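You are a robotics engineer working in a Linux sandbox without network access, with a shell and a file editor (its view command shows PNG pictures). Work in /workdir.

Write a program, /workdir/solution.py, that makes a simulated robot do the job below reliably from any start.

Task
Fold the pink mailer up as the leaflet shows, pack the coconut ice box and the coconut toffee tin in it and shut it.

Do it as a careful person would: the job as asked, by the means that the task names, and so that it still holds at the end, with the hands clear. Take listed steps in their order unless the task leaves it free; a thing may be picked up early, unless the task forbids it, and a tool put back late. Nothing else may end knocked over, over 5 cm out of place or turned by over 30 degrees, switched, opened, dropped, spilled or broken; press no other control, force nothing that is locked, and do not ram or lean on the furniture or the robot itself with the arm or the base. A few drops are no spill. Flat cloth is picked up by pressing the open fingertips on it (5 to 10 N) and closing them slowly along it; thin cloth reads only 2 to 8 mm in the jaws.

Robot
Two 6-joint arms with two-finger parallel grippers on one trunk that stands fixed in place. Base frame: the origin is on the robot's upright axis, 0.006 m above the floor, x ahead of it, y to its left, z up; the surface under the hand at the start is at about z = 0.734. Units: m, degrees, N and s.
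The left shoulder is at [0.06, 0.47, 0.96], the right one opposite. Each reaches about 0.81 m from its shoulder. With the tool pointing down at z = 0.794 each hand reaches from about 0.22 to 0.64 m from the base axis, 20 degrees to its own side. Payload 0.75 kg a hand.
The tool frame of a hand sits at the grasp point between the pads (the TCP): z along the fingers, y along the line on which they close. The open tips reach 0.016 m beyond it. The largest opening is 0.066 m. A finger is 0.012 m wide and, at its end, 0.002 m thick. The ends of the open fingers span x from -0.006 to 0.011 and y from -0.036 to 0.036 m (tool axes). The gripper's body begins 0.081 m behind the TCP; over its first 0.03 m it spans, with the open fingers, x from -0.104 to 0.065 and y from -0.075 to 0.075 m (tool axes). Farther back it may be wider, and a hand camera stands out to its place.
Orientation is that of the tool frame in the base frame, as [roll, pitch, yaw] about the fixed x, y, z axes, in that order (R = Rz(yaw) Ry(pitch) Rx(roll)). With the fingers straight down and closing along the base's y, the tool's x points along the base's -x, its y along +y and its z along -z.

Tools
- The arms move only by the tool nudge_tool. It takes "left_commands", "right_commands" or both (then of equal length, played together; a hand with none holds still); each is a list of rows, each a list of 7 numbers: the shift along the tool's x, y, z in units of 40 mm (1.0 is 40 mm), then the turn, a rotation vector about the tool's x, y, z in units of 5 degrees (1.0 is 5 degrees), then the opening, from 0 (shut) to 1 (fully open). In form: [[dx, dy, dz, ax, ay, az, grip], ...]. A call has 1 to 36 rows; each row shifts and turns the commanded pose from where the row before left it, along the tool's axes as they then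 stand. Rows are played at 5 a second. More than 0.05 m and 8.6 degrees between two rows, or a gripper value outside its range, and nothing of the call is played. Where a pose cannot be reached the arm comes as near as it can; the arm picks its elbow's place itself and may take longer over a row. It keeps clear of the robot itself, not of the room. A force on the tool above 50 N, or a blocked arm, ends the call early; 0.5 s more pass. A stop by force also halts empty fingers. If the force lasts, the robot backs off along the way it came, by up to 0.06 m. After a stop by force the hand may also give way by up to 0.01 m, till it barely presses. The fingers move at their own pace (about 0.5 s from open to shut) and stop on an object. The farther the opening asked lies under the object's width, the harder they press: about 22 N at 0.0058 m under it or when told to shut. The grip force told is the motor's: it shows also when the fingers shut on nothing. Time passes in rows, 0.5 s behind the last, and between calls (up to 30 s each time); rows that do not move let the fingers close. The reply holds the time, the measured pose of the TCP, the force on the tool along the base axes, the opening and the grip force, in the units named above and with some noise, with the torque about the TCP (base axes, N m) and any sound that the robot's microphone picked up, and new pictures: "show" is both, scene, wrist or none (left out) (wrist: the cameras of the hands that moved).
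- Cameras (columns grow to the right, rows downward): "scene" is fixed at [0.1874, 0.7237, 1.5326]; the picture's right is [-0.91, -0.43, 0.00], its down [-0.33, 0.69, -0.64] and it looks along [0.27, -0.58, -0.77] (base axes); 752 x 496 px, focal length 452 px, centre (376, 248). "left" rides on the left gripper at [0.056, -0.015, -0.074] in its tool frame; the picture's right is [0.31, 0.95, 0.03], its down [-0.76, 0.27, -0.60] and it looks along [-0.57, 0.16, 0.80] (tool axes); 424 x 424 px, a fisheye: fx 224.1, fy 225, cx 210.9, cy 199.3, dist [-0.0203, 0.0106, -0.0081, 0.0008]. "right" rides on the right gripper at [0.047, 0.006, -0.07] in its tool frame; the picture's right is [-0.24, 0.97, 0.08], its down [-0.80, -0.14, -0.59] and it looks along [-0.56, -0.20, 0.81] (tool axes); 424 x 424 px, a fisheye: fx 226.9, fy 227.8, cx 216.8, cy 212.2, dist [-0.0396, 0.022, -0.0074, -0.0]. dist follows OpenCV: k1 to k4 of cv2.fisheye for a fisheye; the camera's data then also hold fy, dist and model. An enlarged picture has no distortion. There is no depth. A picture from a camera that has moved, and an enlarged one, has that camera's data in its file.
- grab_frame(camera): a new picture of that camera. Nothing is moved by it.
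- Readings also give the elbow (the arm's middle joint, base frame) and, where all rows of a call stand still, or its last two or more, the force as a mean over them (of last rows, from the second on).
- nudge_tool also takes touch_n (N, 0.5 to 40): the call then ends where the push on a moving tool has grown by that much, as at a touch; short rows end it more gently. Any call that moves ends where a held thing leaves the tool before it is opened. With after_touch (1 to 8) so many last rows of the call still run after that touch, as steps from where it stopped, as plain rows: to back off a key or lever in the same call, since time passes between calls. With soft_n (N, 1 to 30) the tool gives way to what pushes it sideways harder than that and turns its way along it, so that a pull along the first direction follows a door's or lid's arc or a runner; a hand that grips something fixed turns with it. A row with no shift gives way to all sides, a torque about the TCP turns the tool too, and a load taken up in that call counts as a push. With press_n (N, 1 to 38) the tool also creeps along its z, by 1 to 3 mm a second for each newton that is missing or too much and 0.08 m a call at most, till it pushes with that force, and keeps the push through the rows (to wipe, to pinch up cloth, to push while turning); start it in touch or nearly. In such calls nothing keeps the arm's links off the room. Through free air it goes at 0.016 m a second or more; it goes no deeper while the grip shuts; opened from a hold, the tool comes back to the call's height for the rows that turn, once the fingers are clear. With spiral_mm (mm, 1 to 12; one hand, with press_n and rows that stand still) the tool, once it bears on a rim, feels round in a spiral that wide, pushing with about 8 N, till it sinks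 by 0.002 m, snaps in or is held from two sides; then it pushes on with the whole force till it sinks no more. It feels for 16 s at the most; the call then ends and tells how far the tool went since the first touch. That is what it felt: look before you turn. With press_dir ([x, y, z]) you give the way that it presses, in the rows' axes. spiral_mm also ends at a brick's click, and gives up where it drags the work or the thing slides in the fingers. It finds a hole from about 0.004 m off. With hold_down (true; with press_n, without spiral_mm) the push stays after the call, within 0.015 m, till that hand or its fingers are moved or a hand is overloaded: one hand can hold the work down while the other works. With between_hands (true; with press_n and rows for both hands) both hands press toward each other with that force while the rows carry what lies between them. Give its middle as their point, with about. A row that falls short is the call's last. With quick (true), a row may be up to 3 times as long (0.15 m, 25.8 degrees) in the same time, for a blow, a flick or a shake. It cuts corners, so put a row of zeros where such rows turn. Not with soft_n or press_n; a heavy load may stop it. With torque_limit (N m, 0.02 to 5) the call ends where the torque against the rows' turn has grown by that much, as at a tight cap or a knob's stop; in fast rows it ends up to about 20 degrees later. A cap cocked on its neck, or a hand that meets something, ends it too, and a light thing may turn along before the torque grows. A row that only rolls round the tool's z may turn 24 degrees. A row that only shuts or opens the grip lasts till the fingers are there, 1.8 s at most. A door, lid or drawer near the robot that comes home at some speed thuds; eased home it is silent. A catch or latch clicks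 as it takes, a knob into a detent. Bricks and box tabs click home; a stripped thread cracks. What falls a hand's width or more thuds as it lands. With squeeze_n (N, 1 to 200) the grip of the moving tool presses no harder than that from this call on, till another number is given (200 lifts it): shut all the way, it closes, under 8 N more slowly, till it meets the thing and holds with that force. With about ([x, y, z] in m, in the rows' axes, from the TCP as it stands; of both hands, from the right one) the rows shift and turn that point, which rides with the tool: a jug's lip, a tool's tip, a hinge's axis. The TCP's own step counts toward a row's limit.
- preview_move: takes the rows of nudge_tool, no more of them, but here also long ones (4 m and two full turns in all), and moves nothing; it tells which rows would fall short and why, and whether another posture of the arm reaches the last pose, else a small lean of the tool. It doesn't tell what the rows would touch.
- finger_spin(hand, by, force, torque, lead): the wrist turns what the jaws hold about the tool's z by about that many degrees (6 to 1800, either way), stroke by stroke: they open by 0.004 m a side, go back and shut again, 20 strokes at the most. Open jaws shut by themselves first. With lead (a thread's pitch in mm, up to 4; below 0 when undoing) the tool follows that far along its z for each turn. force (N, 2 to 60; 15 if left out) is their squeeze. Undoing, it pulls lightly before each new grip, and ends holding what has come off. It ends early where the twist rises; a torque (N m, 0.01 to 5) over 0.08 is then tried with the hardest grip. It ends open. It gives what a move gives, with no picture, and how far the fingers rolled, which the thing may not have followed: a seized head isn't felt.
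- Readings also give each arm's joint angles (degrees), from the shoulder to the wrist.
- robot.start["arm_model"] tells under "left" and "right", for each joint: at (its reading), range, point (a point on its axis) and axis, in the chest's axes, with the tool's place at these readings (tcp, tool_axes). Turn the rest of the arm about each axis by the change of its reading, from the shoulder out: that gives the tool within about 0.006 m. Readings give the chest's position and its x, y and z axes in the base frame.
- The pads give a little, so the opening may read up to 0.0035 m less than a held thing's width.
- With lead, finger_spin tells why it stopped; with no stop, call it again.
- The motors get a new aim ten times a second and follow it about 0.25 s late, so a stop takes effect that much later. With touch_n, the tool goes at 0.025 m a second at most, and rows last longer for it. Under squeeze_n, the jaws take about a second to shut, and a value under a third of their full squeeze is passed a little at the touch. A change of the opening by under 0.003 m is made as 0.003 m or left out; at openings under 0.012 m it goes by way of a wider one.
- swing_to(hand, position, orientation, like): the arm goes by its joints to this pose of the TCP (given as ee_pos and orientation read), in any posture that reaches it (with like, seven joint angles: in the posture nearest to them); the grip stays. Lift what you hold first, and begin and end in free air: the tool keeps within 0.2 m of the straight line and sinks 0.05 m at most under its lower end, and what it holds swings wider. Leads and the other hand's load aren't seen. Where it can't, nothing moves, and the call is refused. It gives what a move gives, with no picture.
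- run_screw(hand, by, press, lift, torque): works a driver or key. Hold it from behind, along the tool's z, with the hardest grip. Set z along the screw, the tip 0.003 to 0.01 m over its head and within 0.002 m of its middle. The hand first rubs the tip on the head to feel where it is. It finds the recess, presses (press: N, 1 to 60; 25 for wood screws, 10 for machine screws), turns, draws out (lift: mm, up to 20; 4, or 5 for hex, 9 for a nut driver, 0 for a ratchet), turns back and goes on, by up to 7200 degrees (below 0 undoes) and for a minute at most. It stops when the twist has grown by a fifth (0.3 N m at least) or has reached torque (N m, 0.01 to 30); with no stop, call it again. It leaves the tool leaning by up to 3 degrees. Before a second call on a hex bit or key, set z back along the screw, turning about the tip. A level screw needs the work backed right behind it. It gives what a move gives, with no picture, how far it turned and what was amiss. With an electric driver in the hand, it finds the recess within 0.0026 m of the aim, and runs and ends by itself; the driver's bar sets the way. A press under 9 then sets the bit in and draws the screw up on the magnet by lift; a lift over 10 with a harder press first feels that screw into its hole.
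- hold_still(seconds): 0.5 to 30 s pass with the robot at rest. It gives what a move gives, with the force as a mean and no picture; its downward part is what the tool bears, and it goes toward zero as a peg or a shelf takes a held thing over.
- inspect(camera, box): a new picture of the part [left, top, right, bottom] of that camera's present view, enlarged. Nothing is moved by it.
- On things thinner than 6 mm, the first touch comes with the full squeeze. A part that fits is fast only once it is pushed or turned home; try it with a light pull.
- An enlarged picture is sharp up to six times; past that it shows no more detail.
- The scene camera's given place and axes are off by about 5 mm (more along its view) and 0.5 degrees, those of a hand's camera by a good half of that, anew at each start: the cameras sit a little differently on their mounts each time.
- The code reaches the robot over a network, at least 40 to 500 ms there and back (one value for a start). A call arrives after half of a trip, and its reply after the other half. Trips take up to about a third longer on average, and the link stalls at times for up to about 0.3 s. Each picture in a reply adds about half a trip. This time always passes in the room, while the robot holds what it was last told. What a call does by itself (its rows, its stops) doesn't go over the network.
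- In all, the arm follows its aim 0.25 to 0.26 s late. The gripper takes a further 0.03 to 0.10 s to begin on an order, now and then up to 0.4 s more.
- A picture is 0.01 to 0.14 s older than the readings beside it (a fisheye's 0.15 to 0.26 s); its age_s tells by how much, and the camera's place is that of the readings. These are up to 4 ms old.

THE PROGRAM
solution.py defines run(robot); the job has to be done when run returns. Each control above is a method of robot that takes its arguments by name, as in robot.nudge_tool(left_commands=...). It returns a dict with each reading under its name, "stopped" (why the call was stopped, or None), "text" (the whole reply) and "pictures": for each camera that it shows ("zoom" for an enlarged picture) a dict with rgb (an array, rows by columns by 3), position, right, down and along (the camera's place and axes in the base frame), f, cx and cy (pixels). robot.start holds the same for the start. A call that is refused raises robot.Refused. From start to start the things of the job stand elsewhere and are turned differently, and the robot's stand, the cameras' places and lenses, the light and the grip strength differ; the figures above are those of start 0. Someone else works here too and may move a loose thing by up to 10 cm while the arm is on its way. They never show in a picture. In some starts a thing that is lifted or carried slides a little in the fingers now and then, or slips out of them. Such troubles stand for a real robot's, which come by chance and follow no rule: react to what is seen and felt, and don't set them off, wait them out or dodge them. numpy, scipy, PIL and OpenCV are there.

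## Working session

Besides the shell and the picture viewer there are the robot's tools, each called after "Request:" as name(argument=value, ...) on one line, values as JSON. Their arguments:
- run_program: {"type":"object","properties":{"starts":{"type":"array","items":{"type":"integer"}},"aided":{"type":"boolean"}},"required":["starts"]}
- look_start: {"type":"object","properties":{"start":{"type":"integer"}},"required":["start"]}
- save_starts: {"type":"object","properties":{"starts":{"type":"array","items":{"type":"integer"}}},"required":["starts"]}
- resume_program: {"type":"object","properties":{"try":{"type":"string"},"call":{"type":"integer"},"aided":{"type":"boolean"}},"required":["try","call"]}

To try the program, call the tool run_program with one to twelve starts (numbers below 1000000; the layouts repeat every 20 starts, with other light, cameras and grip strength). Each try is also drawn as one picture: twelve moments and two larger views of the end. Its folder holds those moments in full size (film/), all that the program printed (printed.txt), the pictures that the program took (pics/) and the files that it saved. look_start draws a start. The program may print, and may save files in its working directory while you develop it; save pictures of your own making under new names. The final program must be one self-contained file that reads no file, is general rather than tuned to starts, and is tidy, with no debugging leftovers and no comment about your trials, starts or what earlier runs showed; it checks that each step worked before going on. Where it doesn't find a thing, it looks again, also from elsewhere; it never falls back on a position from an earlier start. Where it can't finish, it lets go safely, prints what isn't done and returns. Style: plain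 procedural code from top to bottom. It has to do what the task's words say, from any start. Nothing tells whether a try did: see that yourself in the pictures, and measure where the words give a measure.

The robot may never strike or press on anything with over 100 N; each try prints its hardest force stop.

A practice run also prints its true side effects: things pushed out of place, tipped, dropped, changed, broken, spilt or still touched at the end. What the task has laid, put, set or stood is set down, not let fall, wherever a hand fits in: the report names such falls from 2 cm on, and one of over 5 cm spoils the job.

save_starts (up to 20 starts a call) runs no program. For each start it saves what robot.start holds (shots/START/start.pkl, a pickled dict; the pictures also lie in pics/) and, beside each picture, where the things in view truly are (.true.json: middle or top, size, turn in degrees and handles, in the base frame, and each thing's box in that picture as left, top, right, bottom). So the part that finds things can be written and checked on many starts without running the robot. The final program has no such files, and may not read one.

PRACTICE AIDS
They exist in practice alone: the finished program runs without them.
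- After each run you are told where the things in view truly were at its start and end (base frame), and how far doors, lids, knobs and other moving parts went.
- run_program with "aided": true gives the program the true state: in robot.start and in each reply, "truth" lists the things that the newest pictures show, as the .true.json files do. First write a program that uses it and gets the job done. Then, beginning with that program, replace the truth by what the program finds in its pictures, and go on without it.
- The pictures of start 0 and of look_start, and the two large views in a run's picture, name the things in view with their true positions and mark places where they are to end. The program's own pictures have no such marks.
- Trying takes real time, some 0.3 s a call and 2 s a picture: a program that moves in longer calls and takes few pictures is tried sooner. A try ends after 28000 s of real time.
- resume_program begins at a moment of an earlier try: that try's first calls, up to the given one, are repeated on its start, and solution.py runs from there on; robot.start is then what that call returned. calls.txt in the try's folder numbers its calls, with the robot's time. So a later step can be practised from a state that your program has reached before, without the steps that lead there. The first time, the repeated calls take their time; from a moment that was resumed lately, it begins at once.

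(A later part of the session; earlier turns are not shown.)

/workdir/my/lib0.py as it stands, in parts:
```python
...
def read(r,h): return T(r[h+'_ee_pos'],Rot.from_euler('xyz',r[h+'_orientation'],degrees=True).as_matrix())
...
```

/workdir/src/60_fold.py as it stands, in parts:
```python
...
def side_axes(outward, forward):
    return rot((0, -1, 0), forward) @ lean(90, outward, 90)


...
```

```bash
cd /workdir && cat src/40_vision.py src/50_moves.py
```

```text
# ---------------------------------------------------------------- pictures

def told_camera(picture):
    return pose(1000 * np.array(picture['position']), squared_up([picture[k] for k in ('right', 'down', 'along')]))


def project(picture, points):
    """Pixels of points given in the camera's axes."""
    centre = [picture['cx'], picture['cy']]
    if 'dist' not in picture:
        return points[..., :2] / np.maximum(points[..., 2:], 1) * picture['f'] + centre
    r = norm(points[..., :2], axis=-1, keepdims=True) + 1e-9
    angle = np.arctan2(r, points[..., 2:])
    bent = angle * np.polyval([*picture['dist'][::-1], 1], np.minimum(angle, 1.3) ** 2)
    return points[..., :2] / r * bent * [picture['f'], picture['fy']] + centre


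def pinkness(picture):
    if 'pink' not in picture:
        f = cv2.GaussianBlur(picture['rgb'].astype(np.float32), (0, 0), 0.8) + 8
        picture['pink'] = np.log(f[..., 0] ** 0.6 * f[..., 2] / f[..., 1] ** 1.6)
        picture['bright'] = f.max(2) - 8
    return picture['pink'], picture['bright']


def sample(image, pixels):
    return cv2.remap(image, np.float32(pixels[..., 0]), np.float32(pixels[..., 1]), cv2.INTER_LINEAR)


def pink_edges(picture, pixels, normals, reach):
    """Along each normal, where pink ends: the distances, and which of them were found."""
    pink, bright = pinkness(picture)
    steps = np.arange(-reach - 3, reach + 3.01, 0.5)
    lines = pixels[:, None] + steps[None, :, None] * normals[:, None]
    kernel = np.r_[-6:7] * np.exp(-np.r_[-6:7] ** 2 / 12)
    drop = -cv2.filter2D(sample(pink, lines), -1, kernel[None] / kernel[7:].sum())[:, 6:-6]
    lit = cv2.erode(sample(bright, lines), np.ones((1, 13)))[:, 6:-6] > 0.4 * np.percentile(bright, 75)
    i, best = np.arange(len(pixels)), np.argmax(drop * lit, 1)
    k = np.clip(best, 1, drop.shape[1] - 2)
    before, peak, after = drop[i, k - 1], drop[i, k], drop[i, k + 1]
    found = (peak > 0.08) & lit[i, k] & (k == best) & (peak >= before) & (peak >= after)
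    return steps[6:-6][k] + 0.25 * (before - after) / np.minimum(before + after - 2 * peak, -1e-6), found


def fit_flat_blank(picture, seen):
    """Refine the flat blank's pose in the camera's axes; also the fit's normal matrix and inlier count."""
    for reach in (30, 20, 12, 8, 5, 4):
        pixels = project(picture, apply(seen, RIM_POINT))
        normals = unit(project(picture, apply(seen, RIM_POINT + RIM_ALONG)) - pixels)[:, ::-1] * (1, -1)
        distance, found = pink_edges(picture, pixels, normals, reach)
        if found.sum() < 30:
            return seen, np.eye(6), 0
        edges, normals = (pixels + distance[:, None] * normals)[found], normals[found]
        points = apply(seen, RIM_POINT[found])
        fit = least_squares(lambda x: ((project(picture, apply(offset(x), points)) - edges) * normals).sum(1),
                            np.zeros(6), loss='cauchy', f_scale=max(reach / 6, 0.5), x_scale='jac', max_nfev=20)
        seen = offset(fit.x) @ seen
    return seen, fit.jac.T @ fit.jac, int((np.abs(fit.fun) < 1).sum())


def hand_picture(hand):
    """A picture from a hand's camera, with that camera's true pose."""
    arm = arms[hand]
    picture = world['robot'].grab_frame(camera=hand)['pictures'][hand]
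    picture['pose'] = true_tool(hand) @ arm['camera'] @ offset(arm['mount'])
    return picture


# ---------------------------------------------------------------- calibration

def solve_calibration():
    """Joint zeros and camera mounts that make all views agree on where the blank lay."""
    places = sorted({view['place'] for arm in arms.values() for view in arm['views']})
    spread = np.array([1.2, 0.7, 0.8, 2.5, 1.5, 1.5, 2.5, 2.5, 4, 0.25, 0.25, 0.25])

    def misfit(x):
        out = []
        for k, arm in enumerate(arms.values()):
            y = x[12 * k:12 * k + 12]
            out.append(y / spread)
            for view in arm['views']:
                blank = level_pose(x[24 + 4 * places.index(view['place']):])
                camera = forward(arm, view['read'] + y[:6])[0] @ arm['camera'] @ offset(y[6:12])
                out.append(view['weight'] @ twist(np.eye(4), inv(camera) @ blank @ inv(view['seen'])))
        out.append((x[26::4] - x[26]) / 0.05)
        return np.hstack(out)

    x = np.hstack([np.r_[arm['zero'], arm['mount']] for arm in arms.values()]
                  + [np.r_[world['places'][k][:3, 3], heading(world['places'][k])] for k in places])
    fit = least_squares(misfit, x, loss='soft_l1', f_scale=2.5, x_scale='jac', max_nfev=12)
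    for k, arm in enumerate(arms.values()):
        y = fit.x[12 * k:12 * k + 12]
        arm['q'] = arm['q'] + y[:6] - arm['zero']
        arm.update(zero=y[:6], mount=y[6:12])
    for k, place in enumerate(places):
        world['places'][place] = level_pose(fit.x[24 + 4 * k:])
    world['mailer'] = world['places'][-1]
    return fit


def calibration_view(hand):
    """Add the present view of the flat blank to the calibration; False if it shows too little."""
    arm = arms[hand]
    picture = hand_picture(hand)
    seen, normal_matrix, count = fit_flat_blank(picture, inv(picture['pose']) @ world['mailer'])
    if count < 100:
        return False
    doubt = inv(normal_matrix) * 0.6 ** 2 + np.diag([0.4, 0.4, 0.4, 0.08, 0.08, 0.08]) ** 2
    arm['views'].append(dict(read=arm['read'], seen=seen, place=len(world['places']) - 1,
                             weight=np.linalg.cholesky(inv(doubt)).T))
    return True


# ---------------------------------------------------------------- moves in the mailer's frame

def at(point, axes, gap=0.0, finger=0):
    """A waypoint: the tips' middle, or the inner edge of one fingertip (+1, -1), at a point of the mailer."""
    return pose(np.asarray(point, float) - axes @ (3, finger * gap / 2, TIP), axes), gap


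def carried(waypoint, panel, folds):
    """A waypoint on the flat blank, taken along by a panel."""
    return panel_poses(folds)[panel] @ waypoint[0], waypoint[1]


def sided(side, waypoint):
    """A waypoint on the mailer's left, mirrored if it is meant for the right."""
    flip = np.diag([1, SIDES[side], 1, 1])
    return flip @ waypoint[0] @ flip, waypoint[1]


def posture(hand, waypoint, flipped=False):
    """Joint angles for a waypoint, with the elbow up and the wrist bent the usual or the other way."""
    arm, goal = arms[hand], world['mailer'] @ waypoint[0]
    tool, _, p = forward(arm, np.zeros(6))
    wrist = apply(goal @ inv(tool), p[4]) - p[1]
    upper, fore = p[2] - p[1], norm(p[4] - p[2])
    span = min(norm(wrist), norm(upper) + fore - 1)
    bend = np.arccos(span / (norm(upper) + fore)) / RAD
    crank = np.arctan2(upper[0], upper[2]) / RAD
    way = np.sign(arm['axis'][0, 2])
    q = np.array([way * np.arctan2(wrist[1], wrist[0]) / RAD, np.arccos(unit(wrist)[2]) / RAD - bend - crank,
                  2 * bend + crank, 0, 0, 0])
    turn = Rotation.from_matrix(forward(arm, q)[0][:3, :3].T @ goal[:3, :3])
    q[3:] = turn.as_euler('ZYZ', degrees=True) * (way, 1, way)
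    if flipped:
        q[3:] = q[3] % 360 - 180, -q[4], q[5] % 360 - 180
    return inverse(arm, goal, q)


def line_path(hand, waypoints, step, turn=6.0, start=None):
    """Rows along straight lines of the fingertips through the waypoints."""
    arm, reach = arms[hand], pose((0, 0, TIP))
    q, gap = start or (arm['q'], arm['gap'])
    here, rows = forward(arm, q)[0] @ reach, []
    for tool, end_gap in waypoints:
        there = world['mailer'] @ tool @ reach
        move = twist(here, there)
        n = int(max(norm(move[:3]) / step, norm(move[3:]) / turn, abs(end_gap - gap) / 22) - 1e-3) + 1
        for k in range(1, n + 1):
            new = inverse(arm, blend(here, there, k / n) @ inv(reach), q)[0]
            parts = int(np.abs(new - q).max() / 11) + 1
            rows += [(q + (new - q) * j / parts, gap + (end_gap - gap) * k / n) for j in range(1, parts + 1)]
            q = new
        here, gap = there, end_gap
    return rows


def best_posture(hand, waypoints):
    """The posture for the first waypoint from which the arm follows the others best, and how badly it does."""
    arm, options = arms[hand], []
    for flipped in (False, True):
        first, miss = posture(hand, waypoints[0], flipped)
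        q, worst = first, norm(miss)
        for waypoint in waypoints[1:]:
            q = line_path(hand, [waypoint], 30, 15, (q, waypoint[1]))[-1][0]
            worst = max(worst, norm(twist(forward(arm, q)[0], world['mailer'] @ waypoint[0])))
        options.append((worst + 0.002 * np.abs(first - arm['q']).sum(), first, worst))
    return min(options, key=lambda option: option[0])[1:]


def approach(hand, *waypoints):
    """Swing to the first waypoint; the wrist is turned over well away from the work."""
    arm = arms[hand]
    q = best_posture(hand, waypoints)[0]
    if q[4] * arm['q'][4] < 0 or np.abs(q - arm['q'])[3:].max() > 110:
        swing(hand, np.r_[PARK[:3], arm['q'][3:]])
        swing(hand, np.r_[PARK[:3], q[3:]])
    swing(hand, q)


def move(hand, *waypoints, step=15.0, **options):
    return play({hand: line_path(hand, waypoints, step)}, **options)


def pressing(hand, force, gap, rows=4):
    """Rows that build up a force (N, the mailer's axes) on what the fingers touch."""
    arm = arms[hand]
    q = true_joints(arm)
    torque = forward(arm, q)[1][:3].T @ world['mailer'][:3, :3] @ force / RAD / 1000
    return [(q + GIVE * torque * k / rows, gap) for k in range(1, rows + 1)]


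def travel(ease=(0.4,), **goals):
    """Move hands through free air, by their joints, to waypoints or joint angles."""
    paths = {}
    for hand, goal in goals.items():
        arm = arms[hand]
        q, gap = (posture(hand, goal)[0], goal[1]) if isinstance(goal, tuple) else (goal, arm['gap'])
        paths[hand] = joint_path(arm, arm['q'], q, gap, ease)
    done = play(paths)
    if done:
        for hand in goals:
            learn_lag(hand)
    return done


def start_up(robot):
    world.update(robot=robot, folds={})
    for hand in HANDS:
        arms[hand] = make_arm(robot.start, hand)
        arms[hand]['camera'] = inv(read_pose(robot.start, hand)) @ told_camera(robot.start['pictures'][hand])
    world['scene'] = robot.start['pictures']['scene']
    take_readings(robot.start)
    for hand in HANDS:
        swing(hand, PARK)
```

```bash
cd /workdir && cat src/60_fold.py src/70_shut.py
```

```text
# ---------------------------------------------------------------- folding

def on(panel, point, folds):
    return apply(panel_poses(folds)[panel], point)


def shifted(waypoint, u=0.0, v=0.0, z=0.0):
    return pose((u, v, z)) @ waypoint[0], waypoint[1]


def opened(waypoint, gap):
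    return waypoint[0], gap


PIN = at((0, -142, BOARD + 3), lean(-90, 38, 180), 56)


def pin_blank():
    """The right hand presses the right outer wall on the table."""
    approach('right', shifted(PIN, v=-40, z=90), PIN)
    move('right', shifted(PIN, z=15), step=25)
    move('right', shifted(PIN, z=-6), step=5)


def unpin_blank():
    move('right', shifted(PIN, z=15), shifted(PIN, v=-40, z=90), step=25)


def ended(end, waypoint):
    """A waypoint at the mailer's back, mirrored if it is meant for the front."""
    return np.diag([ENDS[end], 1, 1, 1]) @ waypoint[0] @ np.diag([1, ENDS[end], 1, 1]), waypoint[1]


def ear_edge(end, angle, depth):
    point = on('left back ear', (82 * ENDS[end], 132.5 - depth, 0), {'left back ear': angle})
    return at(point, lean(90, 15, 90), JAW, 1)


def ear_grip(end, wall, ear, slant, gap=0.0, v=106):
    flat = at((86, v, BOARD / 2), lean(90 - slant, 90, 90 - slant), gap)
    return ended(end, carried(flat, 'left back ear', {'back': wall, 'left back ear': ear}))


def lift_ear(end):
    start = ear_edge(end, 0, -6)
    approach('left', shifted(start, v=80, z=80), start)
    move('left', shifted(start, z=12), step=25)
    move('left', start, ear_edge(end, 0, 5), *[ear_edge(end, a, 6) for a in range(10, 91, 10)], step=4)
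    peek((80 * ENDS[end], 100, 20), 200)
    move('left', ear_edge(end, 70, -10), ear_edge(end, 45, -25), ear_edge(end, 35, -110), step=20)


def raise_wall(end):
    first = -10 if end == 'front' else 5
    lift = [ear_grip(end, wall, ear, first) for wall, ear in ((0, 55), (15, 50), (30, 45), (42, 40))]
    over = [ear_grip(end, wall, np.interp(wall, (42, 90, 125, 152), (40, 0, -18, -41)), 28)
            for wall in (42, *range(50, 161, 10))]
    before = ear_grip(end, 0, 50, first, 40, 150)
    approach('left', shifted(before, v=60, z=50), *lift, *over[::3])
    move('left', before, ear_grip(end, 0, 50, first, 40), ear_grip(end, 0, 50, first))
    move('left', *lift, opened(lift[-1], 7), opened(over[0], 7), over[0], over[0], over[0], step=6)
    peek((60 * ENDS[end], 80, 20), 200)
    move('left', *over, step=6)
    take_readings(world['robot'].hold_still(seconds=12))
    peek((40 * ENDS[end], 0, 20), 200)
    move('left', *over[:4:-1], step=6)


def release_ear(end):
    out = ear_grip(end, 90, 0, 28, 30, 170)
    move('left', ear_grip(end, 90, 0, 28, 30), out, shifted(out, v=40, z=60), step=20)


def carry(hand, goal):
    """Slide the mailer, which this hand holds, to a new pose on the table."""
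    arm = arms[hand]
    held = inv(world['mailer']) @ forward(arm, arm['q'])[0]
    route = [(inv(world['mailer']) @ blend(world['mailer'], goal, k / 4) @ held, arm['gap']) for k in range(1, 5)]
    move(hand, *route, step=8)
    world['mailer'] = goal


def wall_grip(side, gap=0.0, back=0.0):
    axes = lean(90, 30, 180)
    return sided(side, at((-56.5, 38, 45) - back * axes[:, 2], axes, gap))


def grip_front_wall(side):
    approach(side, shifted(wall_grip(side, 50, 90), v=40 * SIDES[side]), wall_grip(side))
    move(side, wall_grip(side, 50, 35), step=25)
    move(side, wall_grip(side, 50), wall_grip(side), step=10)


def release_front_wall(side):
    move(side, wall_grip(side, 30), wall_grip(side, 30, 40), shifted(wall_grip(side, 30, 90), v=60 * SIDES[side]), step=25)


def ear_push(side, end, angle):
    """One fingertip on the outside of a standing ear; at the front the other finger backs the wall."""
    ear = 'left ' + end + ' ear'
    if end == 'back':
        return sided(side, at(on(ear, (88, 118, -3), {end: 88, ear: angle}), lean(110, 57, -70)))
    point = on(ear, (-83, 120, 0), {end: 90, ear: angle})
    behind = np.interp(angle, (90, 130), (70, 58.5))
    return sided(side, at(point, lean(90, 55, 0), max(behind + point[0], 0), 1))


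def fold_ear(side, end, angle):
    sweep = [ear_push(side, end, a) for a in np.linspace(-30, angle, 12)]
    start, out = shifted(sweep[0], u=28 * ENDS[end]), 70 * SIDES[side]
    approach(side, shifted(start, v=out, z=30), *sweep[::4])
    move(side, start, step=25)
    move(side, *sweep, step=7)
    take_readings(world['robot'].hold_still(seconds=5))
    peek((0, 60 * SIDES[side], 30), 200)
    move(side, *sweep[:7:-1], shifted(sweep[8], u=8 * ENDS[end], v=out, z=50), step=12)


def tilted(side, waypoint, angle):
    """A waypoint taken along as this side of the mailer is tipped up."""
    s = SIDES[side]
    return pose((0, -214 * s, 0), rot((s, 0, 0), angle)) @ pose((0, 214 * s, 0)) @ waypoint[0], waypoint[1]


def side_axes(outward, forward):
    return rot((0, -1, 0), forward) @ lean(90, outward, 90)


def side_edge(side, angle):
    edge = on('left inner', (0, 214.3, 0), {'left outer': angle})
    return sided(side, at(edge + (0, 1, -np.interp(angle, (65, 90), (26, 19))), side_axes(24, 0)))


def side_push(side, roll, radius, outward, forward):
    """One fingertip on the inner wall, the other finger behind the outer wall."""
    top = min(0.8 * roll, 90)
    point = on('left inner', (0, 153.3 + radius, 0), {'left outer': 90, 'left top': top, 'left inner': roll - top})
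    across, up = 86.5 - point[1], 65 - point[2]
    gap = across / cos(outward) if outward > 0 else across * cos(outward) - min(up, 25) * sin(outward)
    return sided(side, at(point, side_axes(outward, forward), gap, -1))


def raise_side(side):
    other, s = OTHER[side], SIDES[side]
    rise = [side_edge(side, angle) for angle in (40, 52, 65, 78, 90)]
    approach(side, shifted(rise[0], v=60 * s, z=30), *rise, side_push(side, 180, 55, -11, 20))
    move(other, tilted(side, wall_grip(other), 11), step=6)
    move(side, shifted(rise[0], v=35 * s), shifted(rise[0], v=22 * s))
    play({other: line_path(other, [wall_grip(other)], 3.4), side: line_path(side, rise[:1], 2.2)})
    peek((0, 130 * s, 50), 250)
    move(side, *rise[1:], step=8)
    peek((0, 90 * s, 50), 200)


def roll_side(side):
    roll = [side_push(side, *key) for key in ((30, 44, 22, 6), (60, 46, 19, 12), (90, 48, 16, 18), (115, 50, 10, 20),
                                              (140, 52, 0, 20), (157, 55, -11, 20))]
    home = sided(side, at((0, 82, 13), side_axes(-11, 20)))
    move(side, *roll[:3], step=6)
    move(side, *roll[3:], step=4)
    move(side, home, step=3)
    for _ in range(5):
        peek((0, 70 * SIDES[side], 40), 200)
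        if arms[side]['width'] < 12:
            break
        wider = opened(home, arms[side]['width'] + 9)
        move(side, wider, wider, home)
    down = shifted(opened(home, 14), v=10 * SIDES[side], z=-10)
    move(side, opened(down, 0), down, down, down, step=5)
    peek((0, 70 * SIDES[side], 40), 200)
    out = opened(home, 35)
    move(side, opened(home, 14), out, shifted(out, u=-25, v=-8 * SIDES[side], z=80), step=12)


def seat_side(side):
    top = sided(side, at((0, 78, 67), lean(180, 22, 0)))
    move(side, shifted(top, u=-25, v=20 * SIDES[side], z=35), shifted(top, z=10))
    move(side, top, step=3)
    play({side: pressing(side, (0, 0, -25), 0)})
    peek((0, 70 * SIDES[side], 40), 200)
    move(side, top, shifted(top, z=20), shifted(top, u=-30, v=100 * SIDES[side], z=60))
# ---------------------------------------------------------------- shutting

def tuck_grip(side, angle, gap=0.0, v=46):
    flat = at((256, v, BOARD / 2), lean(90, 90, 90), gap)
    return sided(side, carried(flat, 'tuck', {'back': 89, 'tuck': angle}))


def crease_tuck(side):
    bend = [tuck_grip(side, angle) for angle in (0, 20, 40, 60, 80, 100, 118)]
    approach(side, tuck_grip(side, 0, 50, 150), *bend)
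    move(side, tuck_grip(side, 0, 50, 80), step=25)
    move(side, tuck_grip(side, 0, 50), bend[0], step=10)
    move(side, *bend, step=6)
    peek((40, 0, 150), 250)
    move(side, *bend[:3:-1], tuck_grip(side, 62), step=6)
    move(side, tuck_grip(side, 62, 20), tuck_grip(side, 62, 20), tuck_grip(side, 62, 20, 170), step=20)


def wing_push(side, angle):
    """One fingertip on the outside of the wing, the other finger behind the lid."""
    point = on('left wing', (163, 110, 0), {'back': 90, 'left wing': angle})
    behind = np.interp(angle, (80, 110), (68, 58.5))
    return sided(side, at(point, lean(90, 80, 0), max(behind - point[0], 0), -1))


def fold_wing(side, angle):
    sweep = [wing_push(side, a) for a in np.linspace(-20, angle, 12)]
    start, out = shifted(sweep[0], u=25), 80 * SIDES[side]
    approach(side, shifted(start, v=out, z=20), *sweep[::4])
    move(side, start, step=25)
    move(side, *sweep[:6], step=7)
    peek((40, 0, 110), 250)
    move(side, *sweep[6:], step=7)
    take_readings(world['robot'].hold_still(seconds=5))
    peek((40, 0, 110), 250)
    move(side, *sweep[:6:-1], shifted(sweep[7], u=8, v=out, z=20), step=12)


def wall_top(side, z=67):
    return sided(side, at((0, 81, z), side_axes(38, 0)))


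def pin_box(side):
    approach(side, shifted(wall_top(side, 110), v=70 * SIDES[side]), wall_top(side))
    move(side, wall_top(side, 77))
    move(side, wall_top(side, 66), step=3)
    play({side: pressing(side, (0, 0, -10), 0)})


def unpin_box(side):
    move(side, wall_top(side), wall_top(side, 80), shifted(wall_top(side, 120), v=90 * SIDES[side]))


def roof(lid, tuck, reach, forward, slack=0.0):
    """One fingertip on the outside of the tuck flap, the other finger on the back of the lid."""
    point = on('tuck', (229.7 + reach, 0, 0), {'back': 90, 'lid': lid, 'tuck': tuck})
    gap = (reach * sin(tuck) + 1.5 - 1.5 * cos(tuck)) / cos(lid - forward)
    return at(point, lean(180, forward, 0), gap + slack, -1)


def lid_top(lid, forward):
    return at(on('lid', (202, 0, 0), {'back': 90, 'lid': lid}), lean(180, forward, 0), JAW, 1)


def shut_lid(hand):
    down = [roof(0, 40, 52, 0, 22), roof(0, 70, 44, 0, 10), roof(0, 90, 42, 0, 6), roof(0, 106, 42, 0, 3)]
    over = [roof(*key) for key in ((10, 107, 41, 5), (20, 108, 40, 10), (30, 110, 38, 16), (40, 112, 37, 22),
                                   (55, 116, 35, 33), (68, 114, 33, 40))]
    home = [lid_top(70, 25), lid_top(80, 25), lid_top(91, 20)]
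    approach(hand, shifted(down[0], u=-30, v=110 * SIDES[hand], z=25), *down, *over, *home)
    move(hand, shifted(down[0], z=15), step=25)
    move(hand, *down, step=7)
    peek((20, 0, 120), 250)
    move(hand, *over[:5], step=7)
    peek((0, 0, 80), 250)
    move(hand, *over[5:], step=5)
    peek((0, 0, 80), 250)
    move(hand, *home, step=5)
    play({hand: pressing(hand, (0, 0, -10), JAW)})
    take_readings(world['robot'].hold_still(seconds=10))
    peek((0, 0, 60), 250)
    move(hand, home[-1], shifted(home[-1], z=15), step=3)
    move(hand, shifted(home[-1], z=70), shifted(home[-1], v=150 * SIDES[hand], z=90), step=25)
```

```bash
cd /workdir && cat src/dev.py src/xc.py src/x1.py src/x2.py src/x3.py b.sh L M my/env.py my/clear.py
```

```text
# ======== dev only
import pickle, time, copy, glob, types, traceback, os
np.set_printoptions(precision=1,suppress=True,linewidth=220)
DEV=dict(n=0,tag='',tr={},log=None)
def log(*a):
    if DEV['log'] is None: print(*a)
    else: print(*a,file=DEV['log'],flush=True)
NAMES={'front wall':'front','back wall':'back','tuck flap':'tuck','lid':'lid'}
for _s in SIDES: NAMES.update({_s+' outer wall':_s+' outer',_s+' inner wall':_s+' inner',_s+' wall top':_s+' top',_s+' lid wing':_s+' wing',_s+' front ear':_s+' front ear',_s+' back ear':_s+' back ear'})
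def short(n): return n if ' ' not in n else ''.join(w[0] for w in n.split()).upper()
def fmt(f): return ' '.join(f'{short(k)}={f[k]:.0f}' for k in PANELS if k in f and abs(f[k])>.4)
def note_truth(r):
    if 'truth' not in r: return
    t={x['name'].replace('pink mailer ',''):x for x in r['truth']};DEV['things']=t
    f={NAMES[k]:v['now'] for k,v in t.items() if k in NAMES};DEV['tr'].update(f);m=t.get('pink mailer')
    if m: DEV['M']=pose(1000*np.array(m['centre'])-[0,0,1.5],rot_z(m['yaw']+90))
    s=f"{m and (m['centre'],m['yaw']+90,m['tilt'])} {fmt(f)}"
    if s!=DEV.get('last'): log('      T',DEV['n'],s)
    DEV['last']=s
def tipat(hand,finger=0,plan=False):
    a=arms[hand];X=forward(a,a['q'])[0] if plan else true_tool(hand)
    return apply(inv(world['mailer'])@X,(3,finger*a['width']/2,TIP))
def snap():
    if DEV['log']: pickle.dump((arms,{a:b for a,b in world.items() if a not in('robot','scene')},{a:b for a,b in world.get('scene',{}).items() if np.size(b)<20},DEV['tr'],DEV.get('M')),open(f"st/{DEV['n']}.pkl",'wb'))
def wrap(robot):
    DEV['log']=open('log.txt','w');os.makedirs('st',exist_ok=True)
    def mk(name):
        def f(**k):
            if name not in('nudge_tool','swing_to'): snap()
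            r=getattr(robot,name)(**k);DEV['n']+=1
            if name in('grab_frame','inspect'):
                note_truth(r);snap()
            elif name!='preview_move':
                extra=[l for l in r['text'].split('\n') if not l.startswith(('left_','right_','clock','chest','left joints','right joints','stops so far'))]
                if extra and name=='nudge_tool' or r['stopped'] or 'heard' in r['text']: log('   !',DEV['n'],str(extra)[:230])
            return r
        return f
    return types.SimpleNamespace(start=robot.start,Refused=robot.Refused,**{n:mk(n) for n in('nudge_tool','swing_to','grab_frame','inspect','hold_still','preview_move')})
def resume(robot,run,n):
    r=wrap(robot);d=glob.glob(f'/workdir/runs/{run}*')[0]
    a,w,sc,DEV['tr'],DEV['M']=pickle.load(open(f'{d}/st/{n}.pkl','rb'));arms.update(a);world.update(w,robot=r,scene=sc);DEV['n']=n
    return r
_play=play
def play(paths,**o):
    snap();ok=_play(paths,**o);r=world['reply']
    if DEV.get('quiet') and ok: return ok
    for h in paths:
        if 'mailer' in world: log(DEV['n'],f"{r['clock']:.0f}s",DEV['tag'],h[0],tipat(h,plan=True),'err',tipat(h)-tipat(h,plan=True),'F',(world['mailer'][:3,:3].T@r[h+'_contact_force']).round().astype(int),f"w{arms[h]['width']:.1f}",arms[h]['read'].round().astype(int))
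    if not ok and DEV.get('strict',1) and not DEV.get('quiet'): raise Abort()
    return ok
class Abort(Exception): pass
def shot(p=(0,0,30),size=260):
    c=world['scene'];X=apply(inv(told_camera(c))@world['mailer'],p);u,v=project(c,X);s=size/X[2]*c['f']/2
    return world['robot'].inspect(camera='scene',box=[float(x) for x in(max(0,u-s*1.5),max(0,v-s),min(752,u+s*1.5),min(496,v+s))])['pictures']['zoom']
def tag(t): DEV['tag']=t

def run(robot):
    try: main(robot)
    except Abort: log('ABORT');shot()
CAL={'left':[((20,40,120),(90,10,90)),((60,20,70),(170,35,60)),((0,70,60),(20,35,130)),((40,0,70),(-80,30,20)),((0,-20,130),(120,25,-10)),((30,60,60),(-140,25,150)),((20,20,60),(100,30,90))]}
CAL['right']=[((u,-v,z),(-a,t,180-j)) for (u,v,z),(a,t,j) in CAL['left']]
def calibrate():
    DEV['quiet']=1
    for h in HANDS:
        for p,o in CAL[h]:
            travel((.7,.4,.2,.1,.05),**{h:at(p,lean(*o),JAW)});calibration_view(h)
        travel(**{h:PARK})
    DEV['quiet']=0;fit=solve_calibration()
    for a in arms.values(): log(np.round(a['zero'],2).tolist(),a['mount'],a['bias'].round(2).tolist(),a['friction'].round(2).tolist())
    log(world['mailer'][:3,3],heading(world['mailer']),fit.fun.std())
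peek=shot

def begin(robot):
    robot=wrap(robot);start_up(robot);robot.grab_frame(camera='scene')
    if 'M' not in DEV:
        for b in ([200,100,600,366],[0,100,400,366],[352,100,752,366],[200,230,600,496]):
            if 'M' not in DEV: robot.inspect(camera='scene',box=b)
    world['mailer']=DEV['M'];world['places']=[DEV['M']];calibrate();world['M0']=world['mailer']@inv(DEV['M']);return robot
def sync():
    shot();world['mailer']=world['M0']@DEV['M']
CAL={'left':[((20,40,120),(90,10,90)),((60,20,70),(170,35,60)),((0,70,60),(20,35,130)),((40,0,70),(-80,30,20)),((0,-20,130),(120,25,-10)),((30,60,60),(-140,25,150)),((20,20,60),(100,30,90))]}
CAL['right']=[((u,-v,z),(-a,t,180-j)) for (u,v,z),(a,t,j) in CAL['left']]
def calibrate():
    for h in HANDS:
        for p,o in CAL[h]:
            travel(**{h:at(p,lean(*o),JAW)});log(calibration_view(h))
        travel(**{h:PARK})
    fit=solve_calibration()
    for a in arms.values(): log(np.round(a['zero'],2).tolist(),a['mount'],a['play'],a['bias'].round(2).tolist(),a['friction'].round(2).tolist())
    log(world['mailer'][:3,3],heading(world['mailer']),fit.fun.std())
def run(robot):
    robot=wrap(robot);start_up(robot);note_truth(robot.start);world['mailer']=DEV['M'];world['places']=[DEV['M']]
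    calibrate()
    R=lean(-100,35,90)
    travel(right=at((0,-60,40),R));move('right',at((0,-60,6),R),step=8);move('right',at((0,-60,-8),R),step=4)
    for name,R,gap,fing,u,v in [('open15',lean(90,15,90),JAW,1,-82,132.5),('open45',lean(90,50,90),JAW,1,82,132.5),('shut30',lean(90,30,90),0,0,0,214.3)]:
        tag(name)
        travel(left=at((u,v+15,40),R,gap,fing))
        for z in (5,1,-1): move('left',at((u,v+10,z),R,gap,fing),step=8)
        for d in (3,-2,-6): move('left',at((u,v+d,0),R,gap,fing),step=3)
        hand_picture('left')
        for d,z in ((-6,4),(-7,10),(-10,20)):
            move('left',at((u,v+d,z),R,gap,fing),step=2);hand_picture('left')
        move('left',at((u,v+15,20),R,gap,fing));hand_picture('left')
        move('left',at((u,v+15,60),R,gap,fing))
def run(robot):
    robot=resume(robot,'009',46);DEV['quiet']=1
    u=82
    E=lambda a,r,z=0: at(on('left back ear',(u,80+r,z),left_back_ear=a),lean(90,np.interp(a,(0,90,150),(45,25,0)),90),0,1)
    def arc(a,b): move('left',*[E(x,47) for x in np.linspace(a,b,6)],step=12);shot((80,100,20))
    arc(90,35)
    for hold in (0,0,10,30,60):
        log('hold',hold);arc(35,90)
        for k in range(0,hold,30): robot.hold_still(seconds=min(30,hold))
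        arc(90,35)
    robot.hold_still(seconds=30);log('waited');shot((80,100,20))
    for top,hold in ((150,0),(150,10),(172,0),(178,0)):
        log(top,hold);arc(35,90);arc(90,top)
        if hold: robot.hold_still(seconds=hold)
        arc(top,90);arc(90,35)
    robot.hold_still(seconds=30);log('waited');shot((80,100,20))
def main(robot):
    robot=resume(robot,'029',233);sync()
    seat_side('right');sync();crease_tuck('right');sync();fold_wing('right',160);sync()
    release_front_wall('left');sync();grip_front_wall('right');sync();fold_wing('left',160);sync()
    release_front_wall('right');sync();pin_box('right');sync();shut_lid('left');unpin_box('right');sync()
    robot.hold_still(seconds=10);sync()
#!/bin/bash
# build a dev solution from src/[0-9]*.py + dev + experiment files
cd /workdir; cat src/[0-9]*.py src/dev.py $(for x in "$@"; do echo src/$x.py; done) > solution.py; python3 -m py_compile solution.py
#!/bin/bash
# show the log of the newest run
d=$(ls -d /workdir/runs/* | tail -1); echo $d; cut -c1-${W:-200} $d/log.txt | tail -n ${1:-200}
#!/bin/bash
cd /workdir; d=$(ls -d runs/* | tail -1); python3 my/mm.py ${1:-3} ${2:-400} $d/pics/*zoom.png
import glob,sys,json
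for _f in sorted(glob.glob('/workdir/src/[0-9]*.py'))+['/workdir/src/dev.py']: exec(compile(open(_f).read(),_f,'exec'))
sys.path.insert(0,'/workdir/my');from mm import montage
def load_start(i):
    s=pickle.load(open(f'/workdir/shots/{i}/start.pkl','rb'));T={}
    for c in ['scene','left','right']:
        for t in json.load(open(f'/workdir/shots/{i}/pics/000_{c}.true.json'))['things']: T[t['name']]=t
    return s,T
def load_pic(f):
    p=json.load(open(f[:-4]+'.json'));p['rgb']=cv2.imread(f)[:,:,::-1].copy();return p
from scipy.spatial import ConvexHull
import itertools
def hand_parts(hand,gap):
    def box(x,y,s): return [(a,b,16-c) for a in x for b in y for c in s]
    P={}
    for f in (1,-1):
        g=gap/2
        P['f%+d'%f]=[(3+k*w,f*(g+t),16-s) for s,w,T in ((0,3,2),(8,7,6),(45,19,22),(66,21,30),(97,21,30)) for k in (1,-1) for t in (0,T)]
    P['body']=box((-22,22),(-75,75),(97,122))+box((-40,30),(-30,30),(97,127))
    P['motor']=box((-27,27),(-27,27),(127,240))
    P['cam']=box((-110,-62),(-22,22),(112,150))+box((-40,),(-15,15),(125,150))
    y=-15 if hand=='left' else 6
    P['eye']=box((35,66),(y-12,y+12),(80,105))
    return {k:np.array(v,float) for k,v in P.items()}
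_H={}
def hulls(hand,gap):
    k=(hand,round(gap))
    if k not in _H: _H[k]={n:ConvexHull(p).equations for n,p in hand_parts(*k).items()}
    return _H[k]
def _grid():
    G={}
    for n,(_,_,_,o) in PANELS.items():
        o=np.array(o);pts=[a+(b-a)*t for a,b in zip(o,np.roll(o,-1,0)) for t in np.linspace(0,1,int(norm(b-a)/3)+2)]
        pts+=[(u,v) for u in np.arange(o[:,0].min(),o[:,0].max(),4) for v in np.arange(o[:,1].min(),o[:,1].max(),4) if cv2.pointPolygonTest(np.float32(o),(u,v),False)>0]
        G[n]=np.c_[np.array(pts),np.full(len(pts),1.5)]
    return G
GRID=_grid()
def clearance(hand,wp,folds,below=10):
    """list of (part,panel,mm) closer than below"""
    T=inv(wp[0]);PP=panel_poses(folds);out=[]
    for n,g in GRID.items():
        p=apply(T@PP[n],g)
        for k,e in hulls(hand,wp[1]).items():
            d=(p@e[:,:3].T+e[:,3]).max(1).min()-1.5
            if d<below: out.append(f'{k}/{short(n)}:{d:.0f}')
    for k,p in hand_parts(hand,wp[1]).items():
        d=apply(wp[0],p)[:,2].min()
        if d<below: out.append(f'{k}/table:{d:.0f}')
    return ' '.join(out)
def between(wl,wr):
    best=(1e9,)
    for k,p in hand_parts('left',wl[1]).items():
        p=np.array([a+(b-a)*t for a,b in itertools.combinations(p,2) for t in (0,.25,.5,.75,1)]);p=apply(inv(wr[0])@wl[0],p)
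        for j,e in hulls('right',wr[1]).items(): best=min(best,(round((p@e[:,:3].T+e[:,3]).max(1).min()),k,j))
    return best
def draw(img,pic,cam,tool,hand,gap,col=(0,255,0)):
    for k,p in hand_parts(hand,gap).items():
        px=project(pic,apply(inv(cam)@tool,p));cv2.polylines(img,[cv2.convexHull(np.int32(px))],True,col,1)
def view(items,folds,az=200,el=25,size=330,scale=.75,centre=(0,0,90)):
    img=np.full((size,size,3),255,np.uint8);d=np.array([cos(az)*cos(el),sin(az)*cos(el),sin(el)]);r=np.array([-sin(az),cos(az),0]);u=np.cross(d,r)
    pr=lambda p:np.int32(np.c_[(p-centre)@r,-(p-centre)@u]*scale+size/2)
    L=[]
    for n,P in panel_poses(folds).items():
        p=apply(P,np.c_[PANELS[n][3],np.full(len(PANELS[n][3]),1.5)]);s=.6+.4*abs(P[:3,2]@d);L.append(((p@d).mean(),pr(p),(170*s,160*s,250*s)))
    for h,wp in items:
        for k,p in hand_parts(h,wp[1]).items():
            p=apply(wp[0],p);L.append(((p@d).mean(),cv2.convexHull(pr(p))[:,0],(120,170,120) if h=='left' else (190,150,110)))
    for _,px,c in sorted(L,key=lambda x:x[0]):
        o=img.copy();cv2.fillPoly(o,[px],c);img=cv2.addWeighted(o,.75,img,.25,0);cv2.polylines(img,[px],True,(0,0,0),1)
    return img
BOX={k:90 for k in PANELS if k not in('floor','lid','tuck','left wing','right wing')}
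def minclear(hand,wp,folds,skip=()):
    c=[(int(x.split(':')[1]),x) for x in clearance(hand,wp,folds,40).split() if not any(s in x for s in skip)]
    return min(c) if c else (40,'')
def state(run,n):
    a,w,*_=pickle.load(open(glob.glob(f'/workdir/runs/{run}*')[0]+f'/st/{n}.pkl','rb'));arms.update(a);world.update(w)
```

```bash
cd /workdir && python3 - <<'E'
s=open('src/60_fold.py').read()
s=s.replace("""(90, 48, 16, 18), (115, 50, 10, 20),
                                              (140, 52, 0, 20), (157, 55, -11, 20))]""","""(90, 48, 16, 18), (115, 50, 10, 22),
                                              (140, 52, 0, 26), (157, 55, -11, 26))]""").replace("side_axes(-11, 20)","side_axes(-11, 26)").replace("180, 55, -11, 20","180, 55, -11, 26")
open('src/60_fold.py','w').write(s)
E
./b.sh xc x3
```

```text
(no output)
```

Request:
resume_program(try="029_start18", call=233, aided=true)

```text
start 18: the program ran to its end; ended at 658 s after 74 calls; force stops 0; side effects: none; picture: runs/030_start18/film.png
truly, at the start (base frame, m): pink mailer middle [0.323, 0.063, 0.733], turned -85.0 degrees; coconut ice box middle [0.456, -0.249, 0.745], turned -77.0 degrees; pink mailer inside top [0.327, 0.063, 0.734], turned -85.0 degrees; coconut toffee tin middle [0.392, -0.268, 0.745], turned -129.0 degrees; black sweets tray middle [0.434, -0.258, 0.737], turned -94.0 degrees; pink mailer back wall middle [0.411, 0.071, 0.733], turned to -0.0 degrees (shut 90.0, open 0.0); pink mailer left outer wall middle [0.312, 0.177, 0.733], turned to -0.0 degrees (shut 90.0, open 0.0); pink mailer left back ear middle [0.399, 0.175, 0.733], turned to 0.0 degrees (shut 90.0, open 0.0); pink mailer front wall middle [0.236, 0.054, 0.733], turned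 to 0.0 degrees (shut 90.0, open 0.0); pink mailer left wall top middle [0.309, 0.212, 0.733], turned to 0.0 degrees (shut 90.0, open 0.0); pink mailer left front ear middle [0.227, 0.159, 0.733], turned to -0.0 degrees (shut 90.0, open 0.0); pink mailer left inner wall middle [0.306, 0.246, 0.733], turned to 0.0 degrees (shut 90.0, open 0.0); pink mailer right inner wall middle [0.34, -0.121, 0.733], turned to 0.0 degrees (shut 90.0, open 0.0); pink mailer right outer wall middle [0.334, -0.052, 0.733], turned to -0.0 degrees (shut 90.0, open 0.0); pink mailer right back ear middle [0.419, -0.034, 0.733], turned to 0.0 degrees (shut 90.0, open 0.0); pink mailer lid middle [0.497, 0.079, 0.733], turned to -0.0 degrees (shut 90.0, open 0.0)
truly, at the end (base frame, m): pink mailer middle [0.398, 0.074, 0.733], turned -84.0 degrees; coconut ice box middle [0.456, -0.249, 0.745], turned -77.0 degrees; pink mailer inside top [0.402, 0.074, 0.734], turned -84.0 degrees; coconut toffee tin middle [0.392, -0.268, 0.745], turned -129.0 degrees; pink mailer right wall top middle [0.407, -0.006, 0.796], turned to 84.1 degrees (shut 90.0, open 0.0); pink mailer left wall top middle [0.39, 0.154, 0.796], turned to 80.7 degrees (shut 90.0, open 0.0); pink mailer right outer wall middle [0.407, -0.009, 0.765], turned to 89.6 degrees (shut 90.0, open 0.0); pink mailer right inner wall middle [0.406, -0.002, 0.766], turned to 95.2 degrees (shut 90.0, open 0.0); pink mailer right lid wing middle [0.407, 0.002, 0.77], turned to 90.0 degrees (shut 90.0, open 0.0); pink mailer right back ear middle [0.437, -0.002, 0.762], turned to 90.0 degrees (shut 90.0, open 0.0); pink mailer right front ear middle [0.375, -0.009, 0.763], turned to 89.9 degrees (shut 90.0, open 0.0); pink mailer left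 outer wall middle [0.389, 0.157, 0.765], turned to 89.6 degrees (shut 90.0, open 0.0); pink mailer left lid wing middle [0.392, 0.145, 0.77], turned to 91.6 degrees (shut 90.0, open 0.0); pink mailer left inner wall middle [0.39, 0.15, 0.766], turned to 98.5 degrees (shut 90.0, open 0.0); pink mailer lid middle [0.399, 0.074, 0.794], turned to 91.2 degrees (shut 90.0, open 0.0); pink mailer front wall middle [0.342, 0.068, 0.764], turned to 89.3 degrees (shut 90.0, open 0.0)
truly, parts that move: pink mailer back wall turns from 90 (shut) to 0 (open) degrees: -0 at the start, -0 to 91.2 on the way, 91.1 at the end; pink mailer left outer wall turns from 90 (shut) to 0 (open) degrees: -0 at the start, -0 to 89.6 on the way, 89.6 at the end; pink mailer left back ear turns from 90 (shut) to 0 (open) degrees: 0 at the start, 0 to 0 on the way, 0 at the end; pink mailer front wall turns from 90 (shut) to 0 (open) degrees: 0 at the start, 0 to 91.2 on the way, 89.3 at the end; pink mailer left wall top turns from 90 (shut) to 0 (open) degrees: 0 at the start, 0 to 80.8 on the way, 80.7 at the end; pink mailer left front ear turns from 90 (shut) to 0 (open) degrees: -0 at the start, -0 to 89.5 on the way, 89.5 at the end; pink mailer left inner wall turns from 90 (shut) to 0 (open) degrees: 0 at the start, 0 to 98.5 on the way, 98.5 at the end; pink mailer right inner wall turns from 90 (shut) to 0 (open) degrees: 0 at the start, 0 to 111.4 on the way, 95.2 at the end
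```

```bash
cd /workdir && W=190 ./L && ./M 4 400
```

```text
/workdir/runs/030_start18
      T 234 ([0.396, 0.073, 0.733], 6.0, 0) front=90 back=89 lid=-2 LO=90 LT=81 LI=98 LW=1 RFE=90 RO=90 RT=76 RI=103
235 501s  r [ -0. -78.  77.] err [-0.6 -1.9 -1.3] F [-5 -7  1] w0.0 [ 60  45  70 -21  55 -26]
236 502s  r [  0. -78.  67.] err [ 1.  -0.6  1.7] F [1 2 4] w0.0 [ 59  46  69 -21  54 -26]
   ! 237 ['heard: click, click']
237 504s  r [-12.  -94.6  29.4] err [13.2 15.4 38.7] F [ 4  8 20] w0.0 [ 59  46  69 -21  54 -26]
      T 238 ([0.396, 0.073, 0.733], 6.0, 0) front=89 back=89 lid=-2 LO=90 LT=81 LI=98 RFE=90 RBE=90 RO=90 RT=83 RI=97
239 507s  r [ -30. -178.  127.] err [ 1.  -0.9  1.2] F [ 4  6 -1] w0.0 [ 55  23  98 -22  47 -27]
      T 240 ([0.396, 0.072, 0.733], 5.0, 0) front=89 back=89 lid=-2 LO=90 LT=81 LI=98 LW=1 RFE=90 RO=90 RT=84 RI=95
244 516s  r [ 60. -80. 201.] err [-0.4 -0.8 -0.1] F [-5 -3  2] w50.4 [ 30  46  83 -72 -70  48]
245 519s  r [ 60. -46. 201.] err [1.5 0.2 0.3] F [-7 -3  2] w2.0 [ 34  49  78 -70 -67  51]
246 525s  r [ 36.1 -46.  162.7] err [-2.7  0.9  2. ] F [-7 -1  4] w1.7 [ 36  51  84 -66 -69 -76]
      T 247 ([0.397, 0.073, 0.733], 6.0, 0) front=89 back=89 lid=2 tuck=115 LO=90 LT=81 LI=98 RFE=90 RBE=90 RT=84 RI=95 RW=-16
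248 528s  r [ 36.5 -46.  187.4] err [-0.4  0.8  0.6] F [1 1 0] w1.7 [ 35  47  85 -67 -68 -18]
249 530s  r [  36.5 -170.   187.4] err [ 1.3 -0.3  1.2] F [ 6  2 -3] w19.9 [ 21  41  99 -76 -79 -23]
      T 250 ([0.396, 0.073, 0.733], 6.0, 0) front=89 back=89 LO=90 LT=81 LI=98 LW=1 RFE=90 RO=90 RT=84 RI=95 RW=-3
252 534s  r [  95.7 -107.2  108. ] err [ 2.2 -1.1 -1.4] F [-7 -3  2] w0.0 [ 26  59  70 -84 -68  52]
253 537s  r [ 46.1 -91.5 108. ] err [ 9.  -7.2  1.9] F [-1 -6  1] w43.1 [ 29  52  84 -78 -66  43]
      T 254 ([0.397, 0.072, 0.736], 5.0, 3) front=91 back=91 lid=6 LO=90 LT=81 LI=98 RFE=90 RBE=90 RO=90 RT=84 RI=95 RW=30
255 541s  r [ 50.4 -37.8 108. ] err [ 1.9 -4.2 -1.8] F [-6 -5  4] w13.7 [ 35  56  75 -77 -61  48]
      T 257 ([0.398, 0.074, 0.734], 6.0, 1) front=90 back=90 lid=-2 tuck=59 LO=90 LT=81 LI=98 RBE=90 RO=90 RT=84 RI=95 RW=159
258 550s  r [  49.2 -151.   128. ] err [0.3 0.8 2. ] F [ 5  2 -4] w44.2 [ 23  47  91 -83 -71  42]
      T 259 ([0.397, 0.073, 0.733], 6.0, 0) front=90 back=90 lid=-1 LO=90 LT=81 LI=98 LW=1 RFE=90 RBE=90 RO=90 RT=84 RW=90
260 552s  l [-56.5 143.  122.9] err [ 0.7 -1.8  0.1] F [ 3 -3 -3] w30.2 [ 32   5 130  43  34  94]
      T 261 ([0.397, 0.073, 0.733], 6.0, 0) lid=-1 LFE=90 LO=90 LT=81 LI=98 LW=1 RFE=90 RBE=90 RO=90 RT=84 RI=95 RW=90
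265 560s  r [-56.5 -55.5  75.3] err [ 0.  -0.7 -2.5] F [-5 -5  1] w50.4 [  51   37   88 -144  -38  -70]
266 563s  r [-56.5 -38.   45. ] err [-0.1  0.6 -1.9] F [-5 -5  2] w2.2 [  52   43   84 -142  -36  -71]
      T 267 ([0.398, 0.073, 0.733], 6.0, 0) front=90 back=90 LFE=90 LO=90 LT=81 LW=1 RFE=90 RBE=90 RO=90 RT=84 RI=95 RW=94
271 572s  l [ 95.7 107.2 108. ] err [0.8 0.1 1.2] F [-3  2  3] w0.0 [ 11  43 105 -84 -73  35]
272 575s  l [ 46.1  91.5 108. ] err [5.7 4.1 2.1] F [ 6  2 -4] w43.1 [ 15  40 115 -77 -72  28]
      T 273 ([0.397, 0.075, 0.735], 7.0, 2) front=91 lid=6 LO=90 LT=81 LI=98 LW=43 RFE=90 RBE=90 RO=90 RT=84 RI=95 RW=94
274 579s  l [ 50.4  37.8 108. ] err [ 1.8  1.6 -0.4] F [-3  5  2] w16.5 [ 23  42 109 -72 -68  31]
      T 276 ([0.4, 0.072, 0.734], 5.0, 1) front=90 tuck=59 LO=90 LT=81 LI=98 LW=158 RFE=90 RBE=90 RO=90 RT=84 RI=95
277 588s  l [ 49.2 151.  128. ] err [-0.3 -0.9 -0.1] F [ 4 -2 -4] w44.5 [  7  35 119 -87 -76  29]
      T 278 ([0.398, 0.074, 0.733], 6.0, 0) front=90 back=91 lid=-1 LT=81 LI=98 LW=92 RFE=90 RBE=90 RO=90 RT=84 RI=95 RW=94
279 591s  r [ -56.5 -143.   122.9] err [ 3.3 -0.9  1.6] F [ 5  3 -3] w30.2 [  42   24  101 -142  -43  -79]
      T 280 ([0.398, 0.074, 0.733], 6.0, 0) lid=-1 tuck=59 LO=90 LT=81 LI=98 LW=92 RFE=90 RBE=90 RO=90 RT=84 RI=95 RW=90
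284 601s  r [ -0. -81.  77.] err [-2.1 -1.7  0. ] F [-6 -4  1] w0.0 [42 41 84 49 42  2]
285 602s  r [  0. -81.  66.] err [-1.9 -0.1  1.9] F [ 0 -2  5] w0.0 [42 42 83 51 41  1]
286 604s  r [ -8.1 -86.1  52.1] err [ 4.6  2.  14. ] F [-2 -2 12] w0.0 [41 42 84 51 42  1]
      T 287 ([0.398, 0.074, 0.733], 6.0, 0) front=90 back=91 lid=-1 LO=90 LT=81 LW=92 RFE=90 RBE=90 RO=90 RT=84 RI=95 RW=90
291 614s  l [ 52.1   0.  230.5] err [-1.4  0.5  1.1] F [-7  9 -2] w55.7 [ 47  47  32  -3 101 -35]
292 617s  l [ 38.4  -0.  164.6] err [ 0.3 -1.4  2.2] F [-2  5  2] w45.6 [ 48  43  52  -3  85 -34]
      T 293 ([0.398, 0.074, 0.733], 6.0, 0) front=90 back=91 lid=3 tuck=100 LT=81 LW=92 RFE=90 RBE=90 RO=90 RT=84 RI=95 RW=90
294 621s  l [-25.4  -0.  103.3] err [-1.4 -3.5  2.1] F [-2  0  4] w37.2 [ 66  32  91 -44  52   9]
      T 295 ([0.398, 0.074, 0.733], 6.0, 0) front=90 back=91 lid=53 tuck=112 LT=81 LW=92 RFE=90 RBE=90 RO=90 RT=84 RI=95 RW=90
296 623s  l [-31.8  -0.   84.6] err [-2.1 -4.3  2.7] F [-1 -1  4] w35.0 [ 70  35  94 -55  52  22]
      T 297 ([0.398, 0.074, 0.733], 6.0, 0) front=90 lid=66 tuck=110 LT=81 LI=98 LW=92 RFE=90 RBE=90 RO=90 RT=84 RI=95 RW=90
298 626s  l [-56.8   0.   53.5] err [ 0.9 -0.9  4.1] F [-1  3  4] w65.8 [ 65  35  91 -29  48   0]
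299 628s  l [-58.8   5.8  46. ] err [ 0.6 -3.2  4.2] F [ 1 -3  6] w65.8 [ 65  36  92 -29  48   0]
      T 301 ([0.398, 0.074, 0.733], 6.0, 0) front=89 lid=91 tuck=88 LFE=90 LT=81 LW=92 RFE=90 RBE=90 RO=90 RT=84 RI=95 RW=90
302 641s  l [-56.8   0.   68.5] err [ 0.1  0.8 -1.8] F [ 0  0 -3] w65.5 [ 65  34  91 -27  50  -1]
303 644s  l [-56.8 150.  143.5] err [-0.7 -1.2 -0.1] F [ 2 -5 -1] w65.5 [ 56   5 121 -27  46 -10]
304 646s  r [   0. -171.  120.] err [0.2 0.3 1.4] F [ 5  3 -3] w0.0 [32 29 96 50 47 -5]
      T 305 ([0.398, 0.074, 0.733], 6.0, 0) front=89 lid=91 LO=90 LT=81 LI=98 LW=92 RFE=90 RBE=90 RO=90 RT=84 RI=95 RW=90
```

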